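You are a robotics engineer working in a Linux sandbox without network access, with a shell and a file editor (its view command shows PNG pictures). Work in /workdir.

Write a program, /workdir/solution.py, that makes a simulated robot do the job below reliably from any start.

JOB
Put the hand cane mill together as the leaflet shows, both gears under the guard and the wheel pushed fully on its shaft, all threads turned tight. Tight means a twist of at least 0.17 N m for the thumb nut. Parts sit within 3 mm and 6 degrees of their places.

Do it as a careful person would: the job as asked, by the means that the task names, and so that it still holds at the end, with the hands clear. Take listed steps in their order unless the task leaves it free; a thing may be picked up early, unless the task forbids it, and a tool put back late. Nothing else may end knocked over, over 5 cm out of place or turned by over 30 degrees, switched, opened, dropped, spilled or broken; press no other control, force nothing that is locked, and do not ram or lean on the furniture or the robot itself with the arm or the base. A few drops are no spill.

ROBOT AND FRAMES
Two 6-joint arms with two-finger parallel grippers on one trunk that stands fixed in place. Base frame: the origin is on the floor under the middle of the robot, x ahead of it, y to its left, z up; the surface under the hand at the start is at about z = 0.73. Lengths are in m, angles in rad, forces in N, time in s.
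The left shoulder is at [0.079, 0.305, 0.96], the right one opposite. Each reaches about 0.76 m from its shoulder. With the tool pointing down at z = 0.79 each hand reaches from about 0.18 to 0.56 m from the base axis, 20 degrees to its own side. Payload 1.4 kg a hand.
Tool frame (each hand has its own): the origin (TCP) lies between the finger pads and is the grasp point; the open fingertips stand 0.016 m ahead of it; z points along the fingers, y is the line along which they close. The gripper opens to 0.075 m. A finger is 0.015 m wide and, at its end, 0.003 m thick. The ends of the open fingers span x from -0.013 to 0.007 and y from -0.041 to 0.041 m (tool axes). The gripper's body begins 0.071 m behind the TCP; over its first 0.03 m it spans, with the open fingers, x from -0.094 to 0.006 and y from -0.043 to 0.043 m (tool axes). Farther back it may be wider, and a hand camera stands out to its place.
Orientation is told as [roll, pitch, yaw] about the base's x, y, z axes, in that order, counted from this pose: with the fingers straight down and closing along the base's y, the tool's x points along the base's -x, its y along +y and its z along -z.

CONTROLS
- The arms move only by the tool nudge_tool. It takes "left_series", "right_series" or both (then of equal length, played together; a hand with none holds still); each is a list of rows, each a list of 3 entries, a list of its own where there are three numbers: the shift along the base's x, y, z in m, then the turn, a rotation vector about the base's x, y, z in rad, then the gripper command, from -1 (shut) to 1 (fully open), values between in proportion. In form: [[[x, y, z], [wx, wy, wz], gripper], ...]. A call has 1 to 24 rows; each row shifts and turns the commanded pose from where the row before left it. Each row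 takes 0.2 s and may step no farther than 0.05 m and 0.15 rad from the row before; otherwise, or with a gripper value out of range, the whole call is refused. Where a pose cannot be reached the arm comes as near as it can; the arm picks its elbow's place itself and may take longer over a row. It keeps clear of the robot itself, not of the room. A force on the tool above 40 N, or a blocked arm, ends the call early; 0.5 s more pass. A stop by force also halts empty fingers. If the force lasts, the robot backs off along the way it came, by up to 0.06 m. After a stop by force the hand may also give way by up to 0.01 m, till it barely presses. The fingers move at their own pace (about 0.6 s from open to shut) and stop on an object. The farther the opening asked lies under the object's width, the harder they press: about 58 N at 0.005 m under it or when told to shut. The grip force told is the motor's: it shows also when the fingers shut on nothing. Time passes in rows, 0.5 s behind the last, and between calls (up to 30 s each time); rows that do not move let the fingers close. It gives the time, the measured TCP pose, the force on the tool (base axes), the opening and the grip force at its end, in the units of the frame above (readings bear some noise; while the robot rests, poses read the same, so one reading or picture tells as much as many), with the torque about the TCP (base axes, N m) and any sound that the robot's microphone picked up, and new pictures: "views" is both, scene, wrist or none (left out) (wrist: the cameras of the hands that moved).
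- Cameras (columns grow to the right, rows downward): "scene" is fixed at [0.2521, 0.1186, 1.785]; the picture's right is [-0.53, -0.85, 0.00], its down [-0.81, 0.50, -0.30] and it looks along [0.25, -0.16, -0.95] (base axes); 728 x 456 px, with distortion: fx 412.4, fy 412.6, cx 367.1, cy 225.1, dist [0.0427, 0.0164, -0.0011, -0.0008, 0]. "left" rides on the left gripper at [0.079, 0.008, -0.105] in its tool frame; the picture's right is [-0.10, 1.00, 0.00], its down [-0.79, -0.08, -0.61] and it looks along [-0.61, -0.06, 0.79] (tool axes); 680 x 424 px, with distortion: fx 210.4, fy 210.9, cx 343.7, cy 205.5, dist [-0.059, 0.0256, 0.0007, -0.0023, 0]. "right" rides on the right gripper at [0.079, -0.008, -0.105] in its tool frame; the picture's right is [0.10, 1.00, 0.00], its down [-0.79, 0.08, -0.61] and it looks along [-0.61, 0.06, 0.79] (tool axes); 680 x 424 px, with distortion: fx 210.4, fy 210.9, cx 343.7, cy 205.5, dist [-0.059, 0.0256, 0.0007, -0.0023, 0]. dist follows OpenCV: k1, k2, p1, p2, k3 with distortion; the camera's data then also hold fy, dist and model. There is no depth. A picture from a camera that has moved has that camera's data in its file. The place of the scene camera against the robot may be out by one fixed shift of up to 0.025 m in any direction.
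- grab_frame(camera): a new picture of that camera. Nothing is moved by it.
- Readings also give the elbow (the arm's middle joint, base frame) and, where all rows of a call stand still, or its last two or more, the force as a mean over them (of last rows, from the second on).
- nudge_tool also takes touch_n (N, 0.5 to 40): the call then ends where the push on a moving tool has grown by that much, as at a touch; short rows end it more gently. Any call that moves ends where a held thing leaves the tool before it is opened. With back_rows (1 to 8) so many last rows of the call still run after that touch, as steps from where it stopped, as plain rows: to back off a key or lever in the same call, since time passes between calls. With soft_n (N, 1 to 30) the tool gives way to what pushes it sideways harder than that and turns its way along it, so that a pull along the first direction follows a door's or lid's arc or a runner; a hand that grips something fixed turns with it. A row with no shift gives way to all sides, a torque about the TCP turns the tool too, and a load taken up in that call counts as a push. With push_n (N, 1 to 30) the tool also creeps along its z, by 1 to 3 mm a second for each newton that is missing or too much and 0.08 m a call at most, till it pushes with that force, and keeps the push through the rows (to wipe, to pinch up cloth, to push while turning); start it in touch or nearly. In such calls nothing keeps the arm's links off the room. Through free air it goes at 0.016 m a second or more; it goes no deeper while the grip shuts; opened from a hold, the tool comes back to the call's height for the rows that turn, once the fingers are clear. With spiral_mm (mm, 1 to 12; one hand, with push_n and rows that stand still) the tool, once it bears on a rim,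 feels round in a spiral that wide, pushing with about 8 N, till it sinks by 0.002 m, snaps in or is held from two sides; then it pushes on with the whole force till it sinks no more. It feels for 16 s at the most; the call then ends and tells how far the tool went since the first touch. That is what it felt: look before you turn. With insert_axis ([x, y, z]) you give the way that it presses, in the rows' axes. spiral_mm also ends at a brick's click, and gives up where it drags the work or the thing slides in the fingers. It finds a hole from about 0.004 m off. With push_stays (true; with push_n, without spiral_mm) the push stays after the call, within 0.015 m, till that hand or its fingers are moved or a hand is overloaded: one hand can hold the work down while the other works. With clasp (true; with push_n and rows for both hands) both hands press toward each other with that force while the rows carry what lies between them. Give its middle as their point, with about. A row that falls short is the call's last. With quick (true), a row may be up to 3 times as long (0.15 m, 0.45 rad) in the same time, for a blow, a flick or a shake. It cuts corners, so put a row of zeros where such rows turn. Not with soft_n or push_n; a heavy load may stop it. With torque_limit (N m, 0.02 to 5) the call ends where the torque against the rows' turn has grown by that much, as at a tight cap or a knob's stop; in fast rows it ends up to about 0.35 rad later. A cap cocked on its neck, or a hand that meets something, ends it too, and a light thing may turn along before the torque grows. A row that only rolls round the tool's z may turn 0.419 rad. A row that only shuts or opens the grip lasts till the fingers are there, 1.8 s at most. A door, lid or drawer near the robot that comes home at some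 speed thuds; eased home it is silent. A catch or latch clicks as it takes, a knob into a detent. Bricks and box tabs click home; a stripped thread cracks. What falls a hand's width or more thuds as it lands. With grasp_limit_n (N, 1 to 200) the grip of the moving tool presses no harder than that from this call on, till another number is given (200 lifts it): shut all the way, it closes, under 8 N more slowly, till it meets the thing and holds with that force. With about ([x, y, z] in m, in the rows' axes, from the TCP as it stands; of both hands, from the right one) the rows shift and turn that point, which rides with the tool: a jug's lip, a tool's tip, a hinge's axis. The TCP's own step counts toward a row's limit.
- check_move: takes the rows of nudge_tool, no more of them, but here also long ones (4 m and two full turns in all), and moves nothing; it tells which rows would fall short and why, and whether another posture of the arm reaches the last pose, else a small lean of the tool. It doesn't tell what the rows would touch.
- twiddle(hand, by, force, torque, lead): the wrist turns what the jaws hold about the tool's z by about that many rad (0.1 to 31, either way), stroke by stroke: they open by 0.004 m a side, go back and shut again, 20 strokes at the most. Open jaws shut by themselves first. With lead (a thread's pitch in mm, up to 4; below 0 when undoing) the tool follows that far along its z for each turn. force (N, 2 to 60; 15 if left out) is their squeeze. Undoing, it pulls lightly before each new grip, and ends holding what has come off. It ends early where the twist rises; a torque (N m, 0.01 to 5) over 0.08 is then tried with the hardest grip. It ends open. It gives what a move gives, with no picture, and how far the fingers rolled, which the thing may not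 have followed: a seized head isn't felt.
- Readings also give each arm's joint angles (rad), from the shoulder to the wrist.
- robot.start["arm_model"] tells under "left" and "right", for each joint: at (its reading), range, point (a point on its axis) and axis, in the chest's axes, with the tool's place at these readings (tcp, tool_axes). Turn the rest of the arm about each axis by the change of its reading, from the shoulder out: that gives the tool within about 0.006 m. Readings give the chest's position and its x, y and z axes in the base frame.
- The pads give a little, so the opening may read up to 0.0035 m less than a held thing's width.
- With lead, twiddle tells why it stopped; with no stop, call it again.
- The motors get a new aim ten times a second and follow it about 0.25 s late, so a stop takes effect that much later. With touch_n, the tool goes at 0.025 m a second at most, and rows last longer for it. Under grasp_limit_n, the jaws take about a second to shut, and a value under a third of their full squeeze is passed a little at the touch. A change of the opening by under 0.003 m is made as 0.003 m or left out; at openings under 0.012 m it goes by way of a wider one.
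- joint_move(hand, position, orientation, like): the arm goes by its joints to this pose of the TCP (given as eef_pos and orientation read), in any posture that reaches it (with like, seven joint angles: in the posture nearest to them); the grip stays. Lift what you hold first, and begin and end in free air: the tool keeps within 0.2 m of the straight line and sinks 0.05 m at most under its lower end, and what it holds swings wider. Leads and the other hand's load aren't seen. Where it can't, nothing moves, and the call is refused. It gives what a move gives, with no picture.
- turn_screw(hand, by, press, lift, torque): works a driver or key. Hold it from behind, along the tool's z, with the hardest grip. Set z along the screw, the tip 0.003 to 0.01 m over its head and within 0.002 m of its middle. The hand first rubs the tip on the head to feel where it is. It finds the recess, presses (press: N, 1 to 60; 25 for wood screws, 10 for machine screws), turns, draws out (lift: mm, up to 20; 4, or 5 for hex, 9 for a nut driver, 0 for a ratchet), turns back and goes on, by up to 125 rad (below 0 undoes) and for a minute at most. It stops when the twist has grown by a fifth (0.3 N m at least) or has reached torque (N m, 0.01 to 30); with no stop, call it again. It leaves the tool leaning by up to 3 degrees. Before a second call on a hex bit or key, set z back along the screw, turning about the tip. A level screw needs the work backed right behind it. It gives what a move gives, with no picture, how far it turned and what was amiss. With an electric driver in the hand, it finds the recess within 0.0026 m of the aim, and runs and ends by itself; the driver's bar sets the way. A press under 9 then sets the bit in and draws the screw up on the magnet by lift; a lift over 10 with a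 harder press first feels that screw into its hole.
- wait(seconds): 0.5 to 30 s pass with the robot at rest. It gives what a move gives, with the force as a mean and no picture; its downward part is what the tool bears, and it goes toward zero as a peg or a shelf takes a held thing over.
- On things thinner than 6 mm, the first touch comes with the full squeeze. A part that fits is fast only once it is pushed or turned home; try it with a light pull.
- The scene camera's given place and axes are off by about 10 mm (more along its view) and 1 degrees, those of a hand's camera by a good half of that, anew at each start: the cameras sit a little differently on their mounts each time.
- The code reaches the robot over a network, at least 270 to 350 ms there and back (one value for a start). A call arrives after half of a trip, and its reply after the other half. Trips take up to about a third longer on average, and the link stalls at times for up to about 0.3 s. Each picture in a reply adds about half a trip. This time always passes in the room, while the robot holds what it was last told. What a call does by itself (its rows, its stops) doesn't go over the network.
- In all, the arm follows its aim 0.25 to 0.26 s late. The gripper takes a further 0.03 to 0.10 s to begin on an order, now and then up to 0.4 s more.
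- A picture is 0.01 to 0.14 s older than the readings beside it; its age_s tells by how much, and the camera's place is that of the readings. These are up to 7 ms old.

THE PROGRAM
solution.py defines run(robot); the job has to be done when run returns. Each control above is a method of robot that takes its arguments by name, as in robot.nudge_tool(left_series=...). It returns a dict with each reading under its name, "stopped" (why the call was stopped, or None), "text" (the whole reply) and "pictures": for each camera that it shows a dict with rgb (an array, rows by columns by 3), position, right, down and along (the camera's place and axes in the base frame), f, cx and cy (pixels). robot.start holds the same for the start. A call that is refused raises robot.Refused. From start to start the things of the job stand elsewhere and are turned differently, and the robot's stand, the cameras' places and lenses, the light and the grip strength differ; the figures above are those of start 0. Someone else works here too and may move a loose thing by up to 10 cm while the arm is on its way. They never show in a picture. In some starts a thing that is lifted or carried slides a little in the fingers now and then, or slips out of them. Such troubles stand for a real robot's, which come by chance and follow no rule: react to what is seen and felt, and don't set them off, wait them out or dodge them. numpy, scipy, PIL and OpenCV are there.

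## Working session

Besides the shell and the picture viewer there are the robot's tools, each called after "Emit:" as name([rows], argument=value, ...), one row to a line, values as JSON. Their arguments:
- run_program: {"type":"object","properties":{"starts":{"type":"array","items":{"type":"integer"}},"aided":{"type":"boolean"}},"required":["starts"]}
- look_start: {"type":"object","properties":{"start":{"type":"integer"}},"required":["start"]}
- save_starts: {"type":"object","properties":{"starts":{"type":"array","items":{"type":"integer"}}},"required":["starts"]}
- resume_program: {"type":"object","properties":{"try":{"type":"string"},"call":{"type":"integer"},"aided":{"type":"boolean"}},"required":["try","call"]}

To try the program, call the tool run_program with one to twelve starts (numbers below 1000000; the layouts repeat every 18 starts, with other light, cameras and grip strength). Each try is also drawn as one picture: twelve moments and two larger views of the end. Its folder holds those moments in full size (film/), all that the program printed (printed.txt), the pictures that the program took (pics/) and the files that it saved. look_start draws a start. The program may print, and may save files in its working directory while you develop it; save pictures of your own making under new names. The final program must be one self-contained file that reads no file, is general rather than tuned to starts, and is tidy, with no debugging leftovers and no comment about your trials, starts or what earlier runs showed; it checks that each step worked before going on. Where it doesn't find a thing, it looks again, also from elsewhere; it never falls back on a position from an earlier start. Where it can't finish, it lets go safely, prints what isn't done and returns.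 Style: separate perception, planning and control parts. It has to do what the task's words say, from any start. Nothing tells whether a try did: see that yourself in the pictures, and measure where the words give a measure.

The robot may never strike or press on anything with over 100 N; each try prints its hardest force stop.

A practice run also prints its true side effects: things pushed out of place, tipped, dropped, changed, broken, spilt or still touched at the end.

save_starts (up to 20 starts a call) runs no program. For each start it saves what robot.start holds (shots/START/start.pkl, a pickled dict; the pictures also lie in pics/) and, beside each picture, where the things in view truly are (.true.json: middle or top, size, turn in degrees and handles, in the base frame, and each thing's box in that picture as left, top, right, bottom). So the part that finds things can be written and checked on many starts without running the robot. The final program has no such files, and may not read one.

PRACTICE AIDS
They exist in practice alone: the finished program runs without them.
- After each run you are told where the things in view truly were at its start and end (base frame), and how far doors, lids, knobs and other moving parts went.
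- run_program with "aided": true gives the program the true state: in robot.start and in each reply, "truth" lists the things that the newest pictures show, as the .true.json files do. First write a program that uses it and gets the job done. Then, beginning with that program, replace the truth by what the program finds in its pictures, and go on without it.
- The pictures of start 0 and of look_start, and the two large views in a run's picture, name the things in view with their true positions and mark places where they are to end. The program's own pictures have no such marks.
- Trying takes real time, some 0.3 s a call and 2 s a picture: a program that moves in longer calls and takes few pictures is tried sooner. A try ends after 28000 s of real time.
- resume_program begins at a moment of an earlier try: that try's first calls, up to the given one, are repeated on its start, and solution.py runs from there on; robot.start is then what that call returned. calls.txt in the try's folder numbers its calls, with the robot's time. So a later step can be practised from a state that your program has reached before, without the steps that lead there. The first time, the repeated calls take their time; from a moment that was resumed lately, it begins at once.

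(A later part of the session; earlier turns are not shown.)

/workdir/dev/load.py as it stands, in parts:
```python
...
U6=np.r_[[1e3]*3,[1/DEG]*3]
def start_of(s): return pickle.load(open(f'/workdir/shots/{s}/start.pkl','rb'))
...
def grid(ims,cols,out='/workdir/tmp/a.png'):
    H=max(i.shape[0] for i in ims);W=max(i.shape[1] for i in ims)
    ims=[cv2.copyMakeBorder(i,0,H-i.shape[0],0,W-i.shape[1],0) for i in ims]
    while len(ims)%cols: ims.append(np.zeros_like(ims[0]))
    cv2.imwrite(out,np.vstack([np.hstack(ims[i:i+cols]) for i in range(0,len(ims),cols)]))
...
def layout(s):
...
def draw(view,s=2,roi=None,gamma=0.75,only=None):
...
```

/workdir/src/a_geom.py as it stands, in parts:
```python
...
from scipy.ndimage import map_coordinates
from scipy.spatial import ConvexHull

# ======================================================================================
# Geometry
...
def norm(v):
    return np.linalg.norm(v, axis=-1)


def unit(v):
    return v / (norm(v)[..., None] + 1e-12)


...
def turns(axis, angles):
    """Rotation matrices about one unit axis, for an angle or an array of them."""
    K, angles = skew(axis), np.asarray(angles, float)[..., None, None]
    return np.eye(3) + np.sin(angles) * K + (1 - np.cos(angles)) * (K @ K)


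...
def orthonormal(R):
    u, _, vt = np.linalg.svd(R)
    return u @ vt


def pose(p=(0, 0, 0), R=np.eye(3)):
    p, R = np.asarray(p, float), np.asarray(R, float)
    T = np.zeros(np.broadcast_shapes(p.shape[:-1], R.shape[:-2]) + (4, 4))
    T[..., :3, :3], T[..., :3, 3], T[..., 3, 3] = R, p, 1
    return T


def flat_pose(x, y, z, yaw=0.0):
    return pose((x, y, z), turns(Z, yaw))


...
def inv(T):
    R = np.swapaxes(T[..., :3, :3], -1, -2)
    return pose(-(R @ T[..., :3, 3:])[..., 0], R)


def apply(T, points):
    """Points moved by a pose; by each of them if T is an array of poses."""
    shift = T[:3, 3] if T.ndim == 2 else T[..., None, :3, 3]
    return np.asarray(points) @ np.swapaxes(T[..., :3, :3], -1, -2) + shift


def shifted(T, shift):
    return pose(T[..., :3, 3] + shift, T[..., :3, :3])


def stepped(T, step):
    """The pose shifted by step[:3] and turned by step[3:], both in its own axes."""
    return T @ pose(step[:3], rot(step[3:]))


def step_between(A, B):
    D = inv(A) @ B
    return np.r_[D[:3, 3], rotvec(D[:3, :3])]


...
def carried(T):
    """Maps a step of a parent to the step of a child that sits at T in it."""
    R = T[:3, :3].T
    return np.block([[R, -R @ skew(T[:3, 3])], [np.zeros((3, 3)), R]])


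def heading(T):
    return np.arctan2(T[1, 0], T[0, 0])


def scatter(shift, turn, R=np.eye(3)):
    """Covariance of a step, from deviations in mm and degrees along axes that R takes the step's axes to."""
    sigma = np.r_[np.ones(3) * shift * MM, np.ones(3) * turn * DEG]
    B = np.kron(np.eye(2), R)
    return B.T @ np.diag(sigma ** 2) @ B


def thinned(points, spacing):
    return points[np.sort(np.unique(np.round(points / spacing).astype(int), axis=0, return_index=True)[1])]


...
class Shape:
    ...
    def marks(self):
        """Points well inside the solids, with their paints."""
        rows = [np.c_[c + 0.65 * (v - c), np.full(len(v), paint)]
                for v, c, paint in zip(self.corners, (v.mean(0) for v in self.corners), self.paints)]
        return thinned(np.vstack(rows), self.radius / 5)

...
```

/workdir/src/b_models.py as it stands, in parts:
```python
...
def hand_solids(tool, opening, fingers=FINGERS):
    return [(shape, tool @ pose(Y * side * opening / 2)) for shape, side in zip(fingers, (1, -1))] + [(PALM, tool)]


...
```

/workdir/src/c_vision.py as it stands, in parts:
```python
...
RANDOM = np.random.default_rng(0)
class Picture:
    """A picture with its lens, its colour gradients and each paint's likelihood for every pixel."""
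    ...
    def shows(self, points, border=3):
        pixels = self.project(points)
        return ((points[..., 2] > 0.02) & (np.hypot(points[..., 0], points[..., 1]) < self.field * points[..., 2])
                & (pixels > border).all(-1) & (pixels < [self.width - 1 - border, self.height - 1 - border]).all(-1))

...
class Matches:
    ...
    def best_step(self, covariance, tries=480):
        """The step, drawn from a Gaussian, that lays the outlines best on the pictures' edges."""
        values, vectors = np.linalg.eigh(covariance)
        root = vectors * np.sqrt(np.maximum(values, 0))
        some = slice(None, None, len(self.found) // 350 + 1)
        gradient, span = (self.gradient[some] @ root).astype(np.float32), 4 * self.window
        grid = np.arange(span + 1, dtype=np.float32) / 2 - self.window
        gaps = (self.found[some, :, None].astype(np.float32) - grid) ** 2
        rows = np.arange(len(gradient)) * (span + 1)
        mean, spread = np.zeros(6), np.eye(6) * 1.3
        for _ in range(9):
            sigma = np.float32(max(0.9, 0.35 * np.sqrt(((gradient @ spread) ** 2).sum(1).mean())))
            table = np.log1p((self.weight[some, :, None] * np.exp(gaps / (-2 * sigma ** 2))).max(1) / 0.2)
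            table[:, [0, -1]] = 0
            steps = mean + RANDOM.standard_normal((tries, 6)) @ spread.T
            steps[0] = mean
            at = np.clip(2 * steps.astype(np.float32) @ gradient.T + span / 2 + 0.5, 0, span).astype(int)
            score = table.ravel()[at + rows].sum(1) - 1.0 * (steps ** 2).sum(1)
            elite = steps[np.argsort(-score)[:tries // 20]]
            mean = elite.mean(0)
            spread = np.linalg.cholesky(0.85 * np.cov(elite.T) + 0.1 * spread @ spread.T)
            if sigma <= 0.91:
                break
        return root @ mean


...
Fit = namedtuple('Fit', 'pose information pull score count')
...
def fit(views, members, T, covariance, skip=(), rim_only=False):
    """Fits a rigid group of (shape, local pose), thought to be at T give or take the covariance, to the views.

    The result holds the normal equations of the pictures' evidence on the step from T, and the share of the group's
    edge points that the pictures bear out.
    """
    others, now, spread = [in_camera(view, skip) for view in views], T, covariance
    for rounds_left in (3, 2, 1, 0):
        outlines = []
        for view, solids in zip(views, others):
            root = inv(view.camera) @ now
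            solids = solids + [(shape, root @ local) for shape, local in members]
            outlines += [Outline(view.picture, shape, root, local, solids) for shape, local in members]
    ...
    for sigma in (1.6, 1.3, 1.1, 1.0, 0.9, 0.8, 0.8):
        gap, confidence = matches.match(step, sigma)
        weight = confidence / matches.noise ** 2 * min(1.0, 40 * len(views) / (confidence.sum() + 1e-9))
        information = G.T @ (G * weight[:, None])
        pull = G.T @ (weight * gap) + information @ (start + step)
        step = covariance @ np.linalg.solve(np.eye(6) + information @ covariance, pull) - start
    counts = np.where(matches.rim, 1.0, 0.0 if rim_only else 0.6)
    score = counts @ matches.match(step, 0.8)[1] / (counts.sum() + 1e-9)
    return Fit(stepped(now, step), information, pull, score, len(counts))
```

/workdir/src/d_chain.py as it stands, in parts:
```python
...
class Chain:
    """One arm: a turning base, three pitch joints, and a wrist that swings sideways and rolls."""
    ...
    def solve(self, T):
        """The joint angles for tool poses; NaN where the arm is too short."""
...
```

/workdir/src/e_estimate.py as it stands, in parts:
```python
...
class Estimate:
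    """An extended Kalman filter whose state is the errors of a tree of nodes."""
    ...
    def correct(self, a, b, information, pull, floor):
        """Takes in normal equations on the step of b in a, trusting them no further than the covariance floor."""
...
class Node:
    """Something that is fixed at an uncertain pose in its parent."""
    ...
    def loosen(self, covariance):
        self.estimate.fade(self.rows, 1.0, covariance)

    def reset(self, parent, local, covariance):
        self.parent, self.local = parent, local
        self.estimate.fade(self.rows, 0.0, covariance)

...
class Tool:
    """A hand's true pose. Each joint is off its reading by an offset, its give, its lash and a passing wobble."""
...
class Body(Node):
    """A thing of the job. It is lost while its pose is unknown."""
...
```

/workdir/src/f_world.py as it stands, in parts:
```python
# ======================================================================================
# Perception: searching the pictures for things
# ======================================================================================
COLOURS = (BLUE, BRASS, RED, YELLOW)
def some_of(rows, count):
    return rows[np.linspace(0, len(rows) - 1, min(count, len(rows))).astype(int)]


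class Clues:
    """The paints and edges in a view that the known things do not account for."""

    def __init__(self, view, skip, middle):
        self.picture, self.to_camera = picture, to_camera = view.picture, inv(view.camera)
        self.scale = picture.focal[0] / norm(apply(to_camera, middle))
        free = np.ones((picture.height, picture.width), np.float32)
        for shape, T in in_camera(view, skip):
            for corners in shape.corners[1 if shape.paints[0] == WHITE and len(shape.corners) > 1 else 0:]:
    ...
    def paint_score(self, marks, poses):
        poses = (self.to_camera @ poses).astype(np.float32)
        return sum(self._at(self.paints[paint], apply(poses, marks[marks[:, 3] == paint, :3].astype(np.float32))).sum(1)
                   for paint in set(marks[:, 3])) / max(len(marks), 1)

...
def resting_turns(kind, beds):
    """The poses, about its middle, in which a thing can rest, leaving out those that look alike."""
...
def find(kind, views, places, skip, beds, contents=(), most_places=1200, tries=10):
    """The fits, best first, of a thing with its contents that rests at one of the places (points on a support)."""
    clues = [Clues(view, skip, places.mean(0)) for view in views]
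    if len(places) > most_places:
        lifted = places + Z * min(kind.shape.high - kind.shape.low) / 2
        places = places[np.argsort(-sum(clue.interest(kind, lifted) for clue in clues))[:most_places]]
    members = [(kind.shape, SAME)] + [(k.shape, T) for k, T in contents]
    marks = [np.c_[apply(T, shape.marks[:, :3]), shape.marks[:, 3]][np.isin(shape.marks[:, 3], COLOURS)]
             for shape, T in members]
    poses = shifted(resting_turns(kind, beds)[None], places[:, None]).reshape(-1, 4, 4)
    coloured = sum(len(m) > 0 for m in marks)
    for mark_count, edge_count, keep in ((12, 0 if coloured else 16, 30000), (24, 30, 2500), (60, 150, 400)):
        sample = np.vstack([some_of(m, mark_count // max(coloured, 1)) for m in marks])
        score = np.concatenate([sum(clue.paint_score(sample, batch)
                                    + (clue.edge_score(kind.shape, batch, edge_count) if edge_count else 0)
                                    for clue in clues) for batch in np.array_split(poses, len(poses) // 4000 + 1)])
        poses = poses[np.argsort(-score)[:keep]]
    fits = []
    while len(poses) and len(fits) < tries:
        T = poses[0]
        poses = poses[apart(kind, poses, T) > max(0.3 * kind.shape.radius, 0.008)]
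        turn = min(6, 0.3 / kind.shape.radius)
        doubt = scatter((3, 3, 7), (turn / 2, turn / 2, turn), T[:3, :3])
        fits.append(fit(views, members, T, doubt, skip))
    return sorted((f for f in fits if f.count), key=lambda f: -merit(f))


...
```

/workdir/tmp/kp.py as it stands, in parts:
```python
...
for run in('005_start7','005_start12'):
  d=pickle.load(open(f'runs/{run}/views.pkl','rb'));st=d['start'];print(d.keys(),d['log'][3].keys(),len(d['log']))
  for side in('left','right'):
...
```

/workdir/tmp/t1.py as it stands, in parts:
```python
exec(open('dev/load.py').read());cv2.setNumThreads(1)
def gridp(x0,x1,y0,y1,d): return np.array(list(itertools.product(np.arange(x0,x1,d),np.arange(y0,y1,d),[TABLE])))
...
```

```bash
cd /workdir; cat >> src/f_world.py <<'EOF'


# ======================================================================================
# Perception: what is known of the room
# ======================================================================================
SIDES = ('left', 'right')
CREDIBLE = 0.44


def read_pose(reply, side):
    roll, pitch, yaw = reply[side + '_orientation']
    return pose(reply[side + '_eef_pos'], turns(Z, yaw) @ turns(Y, pitch) @ turns(X, roll) @ TOOL_DOWN)


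def given_pose(data):
    return pose(data['position'], orthonormal(np.c_[data['right'], data['down'], data['along']]))


def ground(xs, ys, spacing):
    return np.array(list(itertools.product(np.arange(*xs, spacing), np.arange(*ys, spacing), [TABLE])))


class World:
    """The arms, the cameras and the things of the job, kept up to date from readings and pictures."""

    def __init__(self, start):
        self.estimate = estimate = Estimate()
        chest = pose(start['chest position'], orthonormal(np.transpose(start['chest axes'])))
        self.tools = {side: Tool(estimate, Chain(start['arm_model'][side], chest)) for side in SIDES}
        self.follow(start)
        given = {name: given_pose(data) for name, data in start['pictures'].items()}
        self.cameras = {side: Node(estimate, self.tools[side], inv(read_pose(start, side)) @ given[side],
                                   scatter((3.5, 3.5, 5.5), 0.35)) for side in SIDES}
        self.cameras['scene'] = Node(estimate, None, given['scene'], scatter((14, 14, 20), 0.9))
        self.frame = Body(estimate, FRAME)
        self.trays = [Body(estimate, kind) for kind in KIT]
        self.kit = {tray: [(Body(estimate, kind), T) for kind, T in KIT[tray.kind]] for tray in self.trays}
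        self.parts = [body for tray in self.trays for body, _ in self.kit[tray]]
        self.bodies = [self.frame] + self.trays + self.parts
        self.finger_looks = dict.fromkeys(SIDES, 0)

    def follow(self, reply):
        for side, tool in self.tools.items():
            coarse = np.array(reply[side + '_joint angles'])[Chain.JOINTS]
            fine = tool.chain.solve(read_pose(reply, side))
            tool.follow(fine if abs(fine - coarse).max() < 0.01 else coarse, reply[side + '_grip_width'])

    def known(self):
        return [body for body in self.bodies if not body.lost]

    def view(self, name, picture):
        solids = [(body, body.kind.shape, body.pose) for body in self.known()]
        solids += [(tool, shape, T) for tool in self.tools.values() for shape, T in tool.solids()
                   if shape is not CAMERA_STALK or tool is not self.cameras[name].parent]
        return View(picture, self.cameras[name].pose, solids)

    def take_in(self, name, body, found, slack=0.0):
        """Corrects the estimate by a fit. Blur makes things look smaller or larger, so its depth counts for less."""
        camera, shape = self.cameras[name], body.kind.shape
        ray = apply(inv(body.pose), camera.pose[:3, 3]) - shape.middle
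        depth = np.r_[unit(ray), 0, 0, 0] * ray.dot(ray) / shape.radius * (0.0010 if name == 'scene' else 0.0014)
        floor = scatter(0.12 + 0.8 * norm(ray) + 2 * slack, 0.08 + 0.5 * slack) + np.outer(depth, depth)
        self.estimate.correct(camera, body, found.information, found.pull, floor)

    def find_layout(self, name, picture):
        """Looks for whichever of the frame and the trays are not known yet."""
        reaches = [((0.25, 0.75), (-0.5, 0.5), 0.005), ((0.38, 0.72), (0, 0.7), 0.008), ((0.38, 0.72), (-0.7, 0), 0.008)]
        for body, region in zip([self.frame] + self.trays, reaches):
            if body.lost:
                view, kind, contents = self.view(name, picture), body.kind, KIT.get(body.kind, ())
                fits = find(kind, [view], ground(*region), (), kind.every_bed, contents, 5000 if contents else 900, 4)
                if fits and fits[0].score > CREDIBLE:
                    T = fits[0].pose
                    body.reset(None, flat_pose(*T[:2, 3], TABLE, heading(T)), scatter((40, 40, 0.3), (0.05, 0.05, 5)))
                    step = step_between(body.pose, T)
                    self.take_in(name, body, fits[0]._replace(pull=fits[0].information @ step), 1.0)
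                    body.lost = False
                    for part, local in self.kit.get(body, ()):
                        part.reset(body, local, scatter((1.2, 1.2, 0.3), (0.4, 0.4, 1.5), local[:3, :3]))
                        part.lost = False

    def _fit_fingers(self, name, picture):
        """Finds how the camera sits on its hand from the outline of the fingers."""
        tool, camera = self.tools[name], self.cameras[name]
        found = fit([self.view(name, picture)], hand_solids(SAME, tool.opening, FINGER_BLADES)[:2], tool.pose,
                    self.estimate.doubt(camera, tool) + scatter(0.5, 0.1), [tool], rim_only=True)
        if found.score > 0.55:
            self.estimate.correct(camera, tool, found.information, found.pull, scatter(1.2, 0.4))
            self.finger_looks[name] += 1

    def _blur(self, name, picture, body):
        """How many pixels the body may lie from where it is expected."""
        T = inv(self.cameras[name].pose) @ body.pose
        middle = carried(pose(body.kind.shape.middle))[:3]
        doubt = middle @ self.estimate.doubt(self.cameras[name], body) @ middle.T
        return np.sqrt(np.trace(doubt) / 2) * picture.focal[0] / norm(apply(T, body.kind.shape.middle))

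    def _orient(self, name, picture, bodies):
        """Fits the bodies as one rigid group, which tells roughly where the camera is."""
        anchor = bodies[0]
        members = [(body.kind.shape, inv(anchor.pose) @ body.pose) for body in bodies]
        doubt = self.estimate.doubt(self.cameras[name], anchor) * 1.5
        found = fit([self.view(name, picture)], members, anchor.pose, doubt, bodies)
        if found.score > 0.33:
            self.take_in(name, anchor, found, 0.7)

    def measure(self, name, picture, body, widen=0.0):
        """Fits one body, and takes the fit in if the picture bears it out."""
        doubt = self.estimate.doubt(self.cameras[name], body) * 1.5 + scatter(0.3, 0.15) + widen
        found = fit([self.view(name, picture)], [(body.kind.shape, SAME)], body.pose, doubt, [body])
        if found.score > CREDIBLE and found.count >= 25:
            body.loosen(widen + np.zeros((6, 6)))
            self.take_in(name, body, found)
        return found

    def look(self, name, picture, bodies=None):
        """Brings the estimate in line with a picture; gives the fits of the bodies (all, if left out) that it shows."""
        camera = self.cameras[name]
        if name in SIDES and self.finger_looks[name] < 5 and not any(b.parent is camera.parent for b in self.bodies):
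            self._fit_fingers(name, picture)

        def size(body):
            points = apply(inv(camera.pose) @ body.pose, body.kind.shape.marks[:, :3])
            return picture.shows(points).mean() * body.kind.shape.radius / norm(points).mean()

        shown = sorted((body for body in self.known() if size(body) > 0.02), key=size, reverse=True)
        at_rest = [body for body in shown if body.parent not in self.tools.values()]
        if len(at_rest) > 2 and min(self._blur(name, picture, body) for body in at_rest) > 3.5:
            self._orient(name, picture, at_rest[:10])
        return {body: self.measure(name, picture, body) for body in shown if bodies is None or body in bodies}
EOF
cat > tmp/t2.py <<'EOF'
exec(open('dev/load.py').read());cv2.setNumThreads(1)
run=sys.argv[1];s=int(run.split('start')[1]);st=start_of(s);d=pickle.load(open(f'runs/{run}/views.pkl','rb'))
w=World(st);w.find_layout('scene',Picture(st['pictures']['scene']));parts,F=layout(s)
print([b.lost for b in w.bodies[:3]],step_between(F,w.frame.pose)*U6)
stats={};ims=[]
def go(name,pic,tag):
    t=time.time();p=Picture(pic);before=w.cameras[name].pose;fs=w.look(name,p)
    for b,f in fs.items():
        if f.count>=25: stats.setdefault(b.kind.name+str(w.bodies.index(b)),[]).append(f.score)
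    if tag<6 or tag%6==0: print(tag,name,'%.1fs'%(time.time()-t),'cam',(step_between(before,w.cameras[name].pose)*U6).round(1),'F',(step_between(F,w.frame.pose)*U6).round(1),' '.join('%s%d:%d'%(b.kind.name[:2],f.count,f.score*100) for b,f in list(fs.items())[:6]))
    if tag in(0,1,5,12): ims.append(draw(w.view(name,p),1.5))
go('left',st['pictures']['left'],0);go('right',st['pictures']['right'],1);go('scene',st['pictures']['scene'],2)
for i,v in enumerate(d['log']):
    if not v.get('read') or v['tag']: continue
    w.follow(v['read']);go(v['side'],v['pic'],i+3)
for k,v in stats.items(): print(k,len(v),np.percentile(v,[0,10,50,90]))
for side in SIDES: print(w.tools[side].errors/DEG,w.cameras[side].local[:3,3]*1e3)
for b in w.parts: print(b.kind.name,step_between([T for k,T in w.kit[b.parent] if k is b][0],b.local)*U6)
grid(ims,2,sys.argv[2])
EOF
(python tmp/t2.py 005_start7 tmp/a.png > tmp/o1 2>&1 &  python tmp/t2.py 005_start12 tmp/b.png > tmp/o2 2>&1; wait); cat tmp/o1; tail -45 tmp/o2
```

```text
[False, False, False] [-8.99 -1.35 -0.01  0.    0.    0.14]
0 left 0.6s cam [ 0.9 -1.  -1.   1.  -0.6  0.2] F [-5.2 -2.2 -0.   0.   0.   0.4] le432:69 fr472:62 ri376:69 sh100:65 ge30:64 ju138:72
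1 right 0.7s cam [-9.9 -2.1  9.  -0.1  7.5 -5. ] F [ -2.3 -12.   -0.    0.    0.   -1. ] ri445:46 fr444:8 lo101:33 le311:32 to102:11 ha169:9
2 scene 0.2s cam [-1.1  1.2  4.   0.1  0.1  0.1] F [ -2.6 -12.2  -0.    0.    0.   -1. ] le498:77 ri580:60 fr549:68 lo140:43 ge100:68 sh125:64
3 left 0.3s cam [-0.6 -0.6 -2.1  0.1 -0.2  0.3] F [-1.7 -9.9 -0.1  0.   0.  -1. ] fr509:65 le440:75 ri380:66 sh179:60 ge121:68 fe127:25
4 left 0.2s cam [-3.4  1.8  1.2  0.6  0.4  0.2] F [ 2.3 -8.1 -0.1  0.  -0.  -1. ] fr503:63 ri386:62 lo95:62 ha99:62 to72:69 le228:67
5 left 0.2s cam [-2.5 -0.4 -1.7  0.5 -0.2 -0.4] F [ 2.7 -8.7 -0.1  0.  -0.  -0.8] le450:63 sh173:69 ju187:68 fe200:21 do152:64 ge188:55
6 left 0.3s cam [-0.9  0.6 -0.3  0.3  0.4  0.5] F [ 2.5 -8.6 -0.2  0.  -0.  -0.8] fr563:68 ri437:69 lo111:66 le256:66 ha94:67 to77:69
12 left 0.3s cam [-0.1  0.1 -0.3  0.1  0.2  0.2] F [ 1.9 -8.5 -0.3 -0.  -0.  -0.7] fr531:68 ri463:68 ge258:70 lo124:63 fe244:22 le396:64
18 left 0.2s cam [ 0.1  0.2 -0.6 -0.   0.   0.1] F [ 1.9 -8.8 -0.3 -0.  -0.  -0.6] fr461:69 ri191:62 lo22:70 ha67:44 to0:0 do0:0
24 left 0.3s cam [-0.3 -1.1  0.4 -0.1  0.1  0.4] F [ 1.6 -8.9 -0.3 -0.  -0.  -0.7] fr552:68 ri500:66 le469:64 lo183:66 ge195:67 fe198:19
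30 left 0.3s cam [-0.3 -1.   0.1  0.   0.1  0.5] F [ 1.5 -9.  -0.3 -0.1 -0.  -0.7] fr536:68 ri520:60 le455:66 lo157:65 ge201:65 fe232:23
36 left 0.2s cam [ 0.1 -0.7 -1.1  0.3  0.   0.1] F [ 1.5 -9.  -0.3 -0.1  0.  -0.7] fr420:67 ri200:59 lo75:54 ha27:48 to24:58 fe98:17
42 right 0.2s cam [0. 0. 0. 0. 0. 0.] F [ 1.5 -9.1 -0.3 -0.1  0.  -0.7] ri473:19 to99:3 ha173:21 lo190:26 th105:18
48 right 0.1s cam [0. 0. 0. 0. 0. 0.] F [ 1.5 -9.1 -0.3 -0.1  0.  -0.7] ri230:8
54 right 0.2s cam [0. 0. 0. 0. 0. 0.] F [ 1.9 -9.5 -0.3 -0.1  0.  -0.7] ri501:17 to165:2 ha407:4 lo219:4 th36:0
60 right 0.1s cam [0. 0. 0. 0. 0. 0.] F [ 1.9 -9.5 -0.3 -0.1  0.  -0.7] to241:0 ri247:5
66 right 0.2s cam [0. 0. 0. 0. 0. 0.] F [ 1.9 -9.5 -0.3 -0.1  0.  -0.7] ri491:19 to196:2 ha302:3 lo176:5
72 right 0.1s cam [0. 0. 0. 0. 0. 0.] F [ 1.9 -9.5 -0.3 -0.1  0.  -0.7] to158:5 ri275:14
78 left 0.2s cam [-0.8 -0.2  0.1  0.2 -0.   0.2] F [ 1.9 -9.5 -0.3 -0.1  0.  -0.7] fr476:66 ri179:63 lo98:62 le386:60 ha140:65 to12:67
84 left 0.3s cam [-0.2  0.1 -0.  -0.1  0.1 -0.1] F [ 2.  -9.4 -0.3 -0.1  0.  -0.7] fr417:67 ri541:62 le460:58 lo164:69 ge108:60 sh138:61
90 right 0.3s cam [0. 0. 0. 0. 0. 0.] F [ 2.  -9.4 -0.3 -0.1  0.  -0.7] ri495:7 to145:1 lo197:8 ha293:1 ha116:4 th59:1
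left tray1 53 [0.02 0.18 0.65 0.76]
frame0 56 [0.01 0.05 0.66 0.7 ]
right tray2 78 [0.05 0.13 0.59 0.69]
short roller7 29 [0.01 0.12 0.64 0.71]
gear guard9 44 [0.   0.09 0.59 0.69]
juice pan8 31 [0.03 0.32 0.65 0.71]
long roller15 55 [0.04 0.1  0.34 0.66]
hand wheel17 59 [0.01 0.07 0.57 0.7 ]
double bearing4 27 [0.   0.24 0.53 0.71]
top plate16 59 [0.   0.02 0.1  0.76]
half bearing5 20 [0.22 0.46 0.56 0.69]
half bearing3 31 [0.   0.   0.01 0.11]
thumb nut6 13 [0.74 0.77 0.79 0.81]
double bearing12 49 [0.01 0.04 0.51 0.67]
half bearing11 47 [0.01 0.04 0.6  0.68]
half bearing13 40 [0.01 0.04 0.13 0.69]
feed chute10 44 [0.01 0.12 0.25 0.34]
thumb nut14 39 [0.   0.02 0.12 0.76]
[[ 1.   -0.13  0.11  0.94  0.82 -0.83]
 [ 0.    0.03  0.04  0.17  0.16  0.02]
 [ 0.   -0.02  0.01  0.03  0.16  0.2 ]
 [ 0.01  0.    0.   -0.    0.01  0.  ]] [  75.11    5.5  -103.32]
[[-0.48  0.87  0.04 -0.92  2.05  7.82]
 [ 0.    0.07  0.01  0.06  0.02  0.  ]
 [ 0.    0.14  0.   -0.02  0.27  0.  ]
 [ 0.    0.    0.    0.   -0.   -0.  ]] [  76.32   -6.91 -103.46]
half bearing [0. 0. 0. 0. 0. 0.]
double bearing [ 0.06  0.28 -0.06  0.07 -0.05  0.06]
half bearing [-0.07 -0.24 -0.03  0.09 -0.41 -0.17]
thumb nut [-0.12  0.04  0.23 -0.4  -0.07  0.51]
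short roller [0.22 1.25 0.04 0.3  0.59 0.79]
juice pan [-0.06  0.46  0.03  0.4  -1.16 -0.78]
gear guard [0.2  0.3  0.08 0.43 0.   0.12]
feed chute [0. 0. 0. 0. 0. 0.]
half bearing [ 0.58  0.53  0.26  0.67 -0.3   0.72]
double bearing [ 1.2   0.54 -0.08  0.15 -0.16  1.28]
half bearing [ 0.78 -0.11 -0.01  0.76  0.26 -1.16]
thumb nut [ 1.48  0.17 -0.01  0.32 -0.65  0.57]
long roller [ 2.51  1.61 -1.07 -0.26 -0.59 -0.1 ]
top plate [-0.76 -1.65 -0.14  0.4   0.26 -0.05]
hand wheel [-0.22 -0.15 -0.64  0.79 -0.03 -0.66]
72 right 0.1s cam [0. 0. 0. 0. 0. 0.] F [-6.9 -0.9 -0.3  0.1  0.1 -0.3] 
78 left 0.3s cam [-1.  -0.1  0.8  0.1  0.   0.2] F [-7.1 -1.1 -0.3  0.1  0.1 -0.4] fr489:65 ri171:64 lo70:66 ha67:59 to0:0 do69:44
84 left 0.2s cam [-0.2  0.1  0.1 -0.1  0.1 -0.1] F [-7.2 -1.  -0.3  0.1  0.1 -0.4] ri545:57 fr327:67 le457:63 lo140:65 ge110:60 sh142:50
90 right 0.2s cam [0. 0. 0. 0. 0. 0.] F [-5.5 -1.8 -0.3  0.1  0.1 -0.1] ri470:18 to108:12 lo179:12 ha133:2 th55:7 ha119:4
left tray1 47 [0.12 0.28 0.6  0.71]
frame0 49 [0.03 0.07 0.63 0.68]
right tray2 67 [0.05 0.18 0.58 0.67]
short roller7 30 [0.02 0.28 0.57 0.66]
feed chute10 38 [0.04 0.09 0.19 0.28]
long roller15 45 [0.12 0.2  0.57 0.68]
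juice pan8 28 [0.04 0.52 0.61 0.66]
hand wheel17 51 [0.03 0.12 0.51 0.66]
double bearing4 26 [0.01 0.11 0.44 0.63]
top plate16 43 [0.01 0.07 0.53 0.74]
half bearing5 20 [0.15 0.4  0.51 0.69]
half bearing3 32 [0.   0.   0.   0.08]
double bearing12 33 [0.01 0.06 0.46 0.6 ]
half bearing11 40 [0.01 0.07 0.47 0.6 ]
half bearing13 31 [0.02 0.06 0.45 0.65]
gear guard9 33 [0.   0.06 0.61 0.69]
thumb nut14 26 [0.01 0.02 0.16 0.72]
thumb nut6 12 [0.62 0.69 0.76 0.8 ]
[[-0.36  0.17 -0.14 -0.45 -2.08 -0.14]
 [ 0.    0.02 -0.02  0.07  0.15  0.01]
 [ 0.    0.03 -0.02  0.04  0.04  0.13]
 [ 0.01  0.    0.    0.    0.01  0.  ]] [  78.95    5.53 -114.18]
[[ 0.25  0.41  0.76  1.96 -0.36  1.58]
 [ 0.    0.02  0.03 -0.41 -0.24  0.  ]
 [ 0.    0.07  0.08  0.05 -0.48  0.04]
 [ 0.    0.    0.    0.01 -0.   -0.01]] [ 73.04  -1.31 -90.62]
half bearing [0. 0. 0. 0. 0. 0.]
double bearing [-0.23  0.92  0.09  0.15  0.23 -0.62]
half bearing [-0.12 -0.65 -0.08  0.68 -0.73  0.48]
thumb nut [-0.16  0.49  0.11 -0.42 -0.19 -0.12]
short roller [ 0.14  1.64 -0.03  0.11  0.94  0.95]
juice pan [ 0.11 -0.14 -0.08 -0.49 -1.75 -0.46]
gear guard [-0.07  0.76  0.04  0.21 -0.11  0.48]
feed chute [-0.68 -0.27  0.11  0.03 -0.09  1.15]
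half bearing [ 1.08  1.    0.23  0.35 -0.34  0.26]
double bearing [ 1.28  0.96  0.21  0.21 -0.25  1.18]
half bearing [ 1.22 -0.84  0.06  1.    0.58 -0.98]
thumb nut [ 1.65  0.54  0.05  0.05 -0.46 -0.06]
long roller [ 2.01  2.07 -0.84 -0.2  -0.73 -0.26]
top plate [-0.17 -1.33  0.28  0.71  0.13  0.09]
hand wheel [ 0.14 -0.97 -0.26  0.69 -0.32 -0.62]
```

```bash
cd /workdir; python - <<'EOF'
p='/workdir/src/c_vision.py';s=open(p).read()
s=s.replace('''    The result holds the normal equations of the pictures' evidence on the step from T, and the share of the group's
    edge points that the pictures bear out.''','''    The result holds the best pose, the normal equations of the pictures' evidence on a step from there, and the share
    of the group's edge points that the pictures bear out.''')
s=s.replace("return Fit(stepped(now, step), information, pull, score, len(counts))","return Fit(stepped(now, step), information, pull - information @ (start + step), score, len(counts))")
s=s.replace('''        values, vectors = np.linalg.eigh(covariance)
        root = vectors * np.sqrt(np.maximum(values, 0))
''','''        root = square_root(covariance)
''')
open(p,'w').write(s)
p='/workdir/src/a_geom.py';s=open(p).read()
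s=s.replace('''def thinned(''','''def square_root(covariance):
    values, vectors = np.linalg.eigh(covariance)
    return vectors * np.sqrt(np.maximum(values, 0))


def thinned(''')
open(p,'w').write(s)
p='/workdir/src/f_world.py';s=open(p).read()
s=s.replace("        self.estimate.correct(camera, body, found.information, found.pull, floor)\n","        self._correct(camera, body, found, floor)\n")
s=s.replace('''    def take_in(self''','''    def _correct(self, camera, node, found, floor):
        pull = found.pull + found.information @ step_between(node.pose, found.pose)
        self.estimate.correct(camera, node, found.information, pull, floor)

    def take_in(self''')
s=s.replace('''                    step = step_between(body.pose, T)
                    self.take_in(name, body, fits[0]._replace(pull=fits[0].information @ step), 1.0)
''','''                    self.take_in(name, body, fits[0], 1.0)
''')
s=s.replace("self.estimate.correct(camera, tool, found.information, found.pull, scatter(1.2, 0.4))","self._correct(camera, tool, found, scatter(1.2, 0.4))")
i=s.index('    def _orient');j=s.index('    def measure')
s=s[:i]+'''    def _orient(self, name, picture, bodies):
        """Finds roughly where the camera is from the paints and then the edges of the bodies, as one rigid group."""
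        anchor, view = bodies[0], self.view(name, picture)
        members = [(body.kind.shape, inv(anchor.pose) @ body.pose) for body in bodies]
        doubt = self.estimate.doubt(self.cameras[name], anchor)
        draws = 1.3 * RANDOM.standard_normal((12000, 6))
        steps = draws @ square_root(doubt).T
        poses = anchor.pose @ pose(steps[:, :3], Rotation.from_rotvec(steps[:, 3:]).as_matrix())
        score = Clues(view, self.bodies, anchor.pose[:3, 3]).paint_score(paint_marks(members, 120), poses)
        for k in np.argsort(0.002 * (draws ** 2).sum(1) - score)[[0, 3, 10]]:
            found = fit([view], members, poses[k], 0.15 * doubt + scatter(2, 0.3), bodies)
            if found.score > CREDIBLE:
                return self.take_in(name, anchor, found, 0.7)

'''+s[j:]
s=s.replace('''        if len(at_rest) > 2 and min(self._blur(name, picture, body) for body in at_rest) > 3.5:
            self._orient(name, picture, at_rest[:10])
        return {body: self.measure(name, picture, body) for body in shown if bodies is None or body in bodies}
''','''        if len(at_rest) > 2 and min(self._blur(name, picture, body) for body in at_rest) > 4:
            self._orient(name, picture, at_rest[:12])
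        return {body: self.measure(name, picture, body) for body in shown
                if (bodies is None or body in bodies) and self._blur(name, picture, body) < 9}
''')
s=s.replace('''class Clues:''','''def paint_marks(members, count):
    """About count points (x, y, z, paint) inside the coloured solids of a group, as many for each member."""
    marks = [np.c_[apply(T, shape.marks[:, :3]), shape.marks[:, 3]][np.isin(shape.marks[:, 3], COLOURS)]
             for shape, T in members]
    return np.vstack([some_of(m, count // max(sum(len(m) > 0 for m in marks), 1)) for m in marks])


class Clues:''')
i=s.index("    marks = [np.c_[apply(T, shape.marks[:, :3]), shape.marks[:, 3]][np.isin(shape.marks[:, 3], COLOURS)]\n             for shape, T in members]\n    poses");j=s.index("        score = np.concatenate([sum(clue.paint_score(sample")
s=s[:i]+'''    poses = shifted(resting_turns(kind, beds)[None], places[:, None]).reshape(-1, 4, 4)
    for mark_count, edge_count, keep in ((14, 0 if len(paint_marks(members, 14)) else 16, 30000), (28, 30, 2500),
                                         (60, 150, 400)):
        sample = paint_marks(members, mark_count)
'''+s[j:]
open(p,'w').write(s)
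p='/workdir/src/a_geom.py';s=open(p).read()
s=s.replace("from scipy.spatial import ConvexHull\n","from scipy.spatial import ConvexHull\nfrom scipy.spatial.transform import Rotation\n")
open(p,'w').write(s)
EOF
(python tmp/t2.py 005_start7 tmp/a.png > tmp/o1 2>&1 &  python tmp/t2.py 005_start12 tmp/b.png > tmp/o2 2>&1; wait); cat tmp/o1; head -8 tmp/o2; tail -43 tmp/o2
```

```text
[False, False, False] [-8.7   0.24 -0.01  0.    0.    0.17]
0 left 0.6s cam [ 0.7 -0.  -3.7  1.3 -0.5  0.2] F [-4.6 -3.1 -0.   0.   0.   0.4] le398:67 fr474:61 ri379:68 sh98:70 ge23:67 ju143:71
1 right 0.9s cam [-6.7 -8.2 14.6  0.4  0.2 -2.4] F [-6.1  7.4 -0.   0.   0.   1.4] ri444:43 fr457:12 le253:44 to86:15 ha67:6 ge207:6
2 scene 0.2s cam [-0.2 -1.9  1.8 -0.1  0.1 -0. ] F [-5.8  7.   0.   0.   0.   1.4] le507:75 ri584:59 fr553:68 lo135:44 ge97:69 sh125:61
3 left 0.3s cam [ 5.1 -2.2  0.5  0.   0.1  1.2] F [-8.9  1.6 -0.   0.   0.   1.1] fr512:68 le452:76 ri385:63 sh182:58 ge120:67 fe125:27
4 left 0.2s cam [1.2 0.9 1.  0.6 0.5 0.4] F [-8.6  3.9 -0.   0.  -0.   1. ] fr502:66 ri388:63 lo99:63 ha97:64 to73:69 le225:66
5 left 0.2s cam [-2.6  0.3 -0.9  0.5 -0.3 -0.5] F [-7.8  3.8 -0.   0.  -0.   1.1] le441:60 sh177:69 ju186:67 ge144:59 fe204:15 do154:63
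6 left 0.2s cam [0.1 0.7 0.1 0.1 0.4 0.5] F [-8.3  3.6 -0.1  0.  -0.   1.1] fr560:68 ri433:71 lo115:65 le260:63 ha103:61 to74:71
12 left 0.2s cam [-0.1  0.2 -0.3  0.1  0.2  0.2] F [-7.7  2.6 -0.3 -0.  -0.   1. ] fr532:67 ri466:67 ge249:71 lo122:63 fe243:22 le395:66
18 left 0.2s cam [ 0.1  0.4 -0.6 -0.1 -0.   0.1] F [-7.7  2.  -0.3 -0.  -0.   1. ] fr460:69 ri189:63 lo22:68 ha66:44 to0:0 do0:0
24 left 0.2s cam [-0.4 -1.1  0.5 -0.1  0.1  0.4] F [-7.9  2.  -0.2 -0.1 -0.   0.9] fr545:70 ri498:66 le473:65 lo178:66 ge195:66 fe200:19
30 left 0.2s cam [-0.2 -1.   0.1  0.   0.1  0.5] F [-8.2  2.1 -0.3 -0.1 -0.   0.9] fr536:68 ri519:61 le454:65 lo156:66 ge201:67 fe228:21
36 left 0.2s cam [ 0.2 -0.7 -1.   0.3  0.1  0.1] F [-8.1  2.  -0.3 -0.1 -0.   0.9] fr420:67 ri200:60 lo76:57 ha27:47 to24:59 fe99:17
42 right 0.2s cam [0. 0. 0. 0. 0. 0.] F [-8.1  1.9 -0.3 -0.1 -0.   1. ] ri458:27 to60:15 ha139:11 th92:12 lo154:28
48 right 0.1s cam [0. 0. 0. 0. 0. 0.] F [-14.6   9.   -0.3  -0.1  -0.    2. ] 
54 right 0.1s cam [0. 0. 0. 0. 0. 0.] F [-14.6   9.   -0.3  -0.1  -0.    2. ] to191:0 ri453:14 ha131:3 lo153:3
60 right 0.1s cam [0. 0. 0. 0. 0. 0.] F [-14.6   9.   -0.3  -0.1  -0.    2. ] ri122:3
66 right 0.1s cam [0. 0. 0. 0. 0. 0.] F [-14.6   9.   -0.3  -0.1  -0.    2. ] to227:0 ri353:23
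72 right 0.1s cam [0. 0. 0. 0. 0. 0.] F [-14.8   9.1  -0.3  -0.1  -0.    2. ] 
78 left 0.2s cam [-0.8 -0.2  0.1  0.2 -0.   0.2] F [-14.7   9.2  -0.3  -0.1  -0.    2. ] fr476:67 ri176:64 lo99:62 le386:60 ha137:65 to0:0
84 left 0.2s cam [-0.2  0.1  0.1 -0.1  0.1 -0.1] F [-14.8   9.4  -0.4  -0.1  -0.    2.1] fr416:66 ri538:63 le460:58 lo164:70 ge106:59 sh134:61
90 right 0.1s cam [0. 0. 0. 0. 0. 0.] F [-14.8   9.4  -0.4  -0.1  -0.    2.1] ri409:11 to187:6 th74:4 lo143:5
left tray1 49 [0.03 0.2  0.65 0.76]
frame0 54 [0.   0.02 0.66 0.7 ]
right tray2 74 [0.04 0.12 0.59 0.68]
short roller7 24 [0.13 0.59 0.67 0.71]
juice pan8 31 [0.01 0.32 0.64 0.7 ]
long roller15 53 [0.03 0.11 0.54 0.66]
hand wheel17 57 [0.01 0.08 0.56 0.69]
double bearing4 24 [0.1  0.42 0.55 0.72]
top plate16 55 [0.   0.02 0.15 0.77]
half bearing5 20 [0.07 0.47 0.58 0.69]
half bearing3 26 [0.   0.   0.01 0.02]
thumb nut6 13 [0.71 0.76 0.79 0.81]
double bearing12 46 [0.   0.02 0.54 0.66]
half bearing11 44 [0.   0.04 0.61 0.68]
gear guard9 40 [0.01 0.13 0.6  0.7 ]
half bearing13 38 [0.01 0.03 0.18 0.7 ]
feed chute10 37 [0.13 0.16 0.25 0.38]
thumb nut14 36 [0.   0.04 0.12 0.74]
[[-1.75 -0.01  0.06  0.96  0.84 -0.84]
 [ 0.    0.02  0.03  0.13  0.14  0.01]
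 [ 0.   -0.    0.01  0.03  0.16  0.16]
 [ 0.01  0.    0.   -0.    0.01  0.  ]] [  75.11    5.54 -103.6 ]
[[-0.64 -0.18  0.19 -0.7  -1.6   0.85]
 [ 0.    0.05 -0.02 -0.5  -0.   -0.  ]
 [ 0.   -0.03  0.02 -0.02 -0.05 -0.05]
 [ 0.   -0.   -0.   -0.    0.   -0.  ]] [ 71.92  -3.29 -96.19]
half bearing [0. 0. 0. 0. 0. 0.]
double bearing [ 0.04  0.33 -0.05  0.06 -0.04  0.08]
half bearing [-0.12 -0.3  -0.02  0.09 -0.41 -0.16]
thumb nut [-0.21  0.1   0.21 -0.43 -0.08  0.17]
short roller [ 0.14  1.38 -0.04  0.27  0.69  0.81]
juice pan [-0.09  0.31  0.14  0.27 -1.15 -0.62]
gear guard [0.14 0.32 0.03 0.42 0.02 0.13]
feed chute [-0.34 -0.35  0.09  0.98  1.37  3.34]
half bearing [ 0.38  0.53  0.3   0.67 -0.22  0.73]
double bearing [ 0.98  0.49 -0.08  0.18 -0.35  1.25]
half bearing [ 0.67 -0.04 -0.03  0.8   0.28 -1.22]
thumb nut [ 2.01  0.36 -0.12  0.3  -0.66  0.21]
long roller [ 2.56  1.51 -1.16 -0.3  -0.64 -0.13]
top plate [-1.36 -0.27  0.42  0.42  0.14  0.2 ]
hand wheel [-0.02  0.29 -0.64  0.77  0.06 -0.63]
[False, False, False] [ -0.63 -16.2   -0.01  -0.    -0.    -0.19]
0 left 0.6s cam [-2.9  4.  -3.1 -2.1 -0.8 -1.5] F [-2.3 -0.7 -0.  -0.  -0.   0.3] le317:56 fr440:61 ri387:65 sh56:65 ge20:52 fe83:28
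1 right 1.1s cam [0. 0. 0. 0. 0. 0.] F [-2.3 -0.7 -0.  -0.  -0.   0.3] ri240:32 fr264:7 le486:41 lo49:24 to0:0 ha26:15
2 scene 0.2s cam [-4.5 -0.5  1.7 -0.   0.3 -0.2] F [-2.9 -2.2 -0.  -0.  -0.   0.4] ri588:76 le512:69 fr490:65 lo126:70 ge99:67 to122:80
3 left 0.3s cam [ 2.  -2.3 -4.5  0.5 -0.   0.9] F [-5.   1.7 -0.1 -0.  -0.  -0.1] le348:67 fr443:69 ri182:63 fe150:13 ge128:80 sh247:63
4 left 0.2s cam [-0.6  1.5  1.1  0.5  0.1  0.4] F [-6.7 -0.6 -0.2 -0.  -0.  -0.2] fr438:63 ri213:57 lo66:44 ha43:34 to18:43 le168:74
5 left 0.2s cam [-0.4  0.3  0.1  0.3  0.2 -0.1] F [-7.1 -1.5 -0.2  0.   0.  -0.2] fr337:59 ri88:67 lo0:0 le458:74 fe176:8 ha0:0
6 left 0.2s cam [-0.3  0.2  1.1  0.4  0.1  0.2] F [-5.9 -2.5 -0.3 -0.   0.  -0.1] fr504:66 ri360:65 lo104:55 le269:53 ha57:46 to18:49
84 left 0.2s cam [-0.2  0.2  0.  -0.1  0.1 -0.1] F [-17.9   4.   -0.3   0.1   0.1  -1.7] ri545:57 fr326:66 le457:63 lo138:66 ge110:61 sh143:50
90 right 0.1s cam [0. 0. 0. 0. 0. 0.] F [-17.9   4.   -0.3   0.1   0.1  -1.7] to153:4 ri360:18 th86:5
left tray1 46 [0.11 0.37 0.6  0.7 ]
frame0 49 [0.03 0.07 0.62 0.68]
right tray2 58 [0.13 0.18 0.61 0.68]
short roller7 27 [0.02 0.42 0.59 0.66]
feed chute10 37 [0.03 0.09 0.19 0.27]
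long roller15 39 [0.16 0.24 0.58 0.67]
juice pan8 27 [0.04 0.53 0.62 0.66]
hand wheel17 43 [0.06 0.15 0.56 0.68]
double bearing4 24 [0.01 0.3  0.47 0.62]
top plate16 39 [0.01 0.09 0.57 0.74]
half bearing5 20 [0.15 0.36 0.52 0.68]
half bearing3 30 [0.   0.   0.   0.06]
double bearing12 32 [0.02 0.07 0.47 0.6 ]
half bearing11 38 [0.01 0.1  0.48 0.59]
half bearing13 25 [0.04 0.1  0.5  0.67]
gear guard9 31 [0.01 0.11 0.63 0.68]
thumb nut14 19 [0.05 0.05 0.49 0.73]
thumb nut6 12 [0.62 0.69 0.76 0.8 ]
[[ 1.2   0.16 -0.19 -0.45 -2.09 -0.16]
 [ 0.    0.02 -0.01  0.06  0.16  0.01]
 [ 0.    0.03 -0.02  0.04  0.04  0.14]
 [ 0.01  0.    0.    0.    0.01  0.  ]] [  78.99    5.49 -114.2 ]
[[ 0.11  0.21 -0.39 -0.82 -4.07 -3.43]
 [ 0.    0.02 -0.01  0.25  0.03  0.  ]
 [ 0.    0.03 -0.04 -0.02  0.37  0.06]
 [ 0.   -0.   -0.   -0.   -0.   -0.  ]] [  75.73  -13.18 -102.33]
half bearing [0. 0. 0. 0. 0. 0.]
double bearing [-0.11  0.76  0.18  0.23 -0.04 -0.55]
half bearing [-0.2  -0.7  -0.06  0.69 -0.74  0.59]
thumb nut [-0.2   0.52  0.1  -0.41 -0.12 -0.33]
short roller [ 0.06  1.7  -0.04  0.07  1.04  1.  ]
juice pan [ 0.1  -0.05 -0.04 -0.4  -1.78 -0.69]
gear guard [-0.09  0.74  0.06  0.22 -0.09  0.48]
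feed chute [0. 0. 0. 0. 0. 0.]
half bearing [ 1.11  1.    0.21  0.42 -0.27  0.35]
double bearing [ 1.41  1.05  0.12  0.15 -0.15  1.17]
half bearing [ 1.23 -0.83  0.06  1.06  0.5  -1.03]
thumb nut [ 1.74  0.59  0.04  0.03 -0.47  0.39]
long roller [ 2.18  2.13 -0.92 -0.28 -0.84 -0.3 ]
top plate [-0.21 -1.41  0.32  0.64  0.13  0.1 ]
hand wheel [ 0.1  -0.99 -0.24  0.67 -0.28 -0.64]
```

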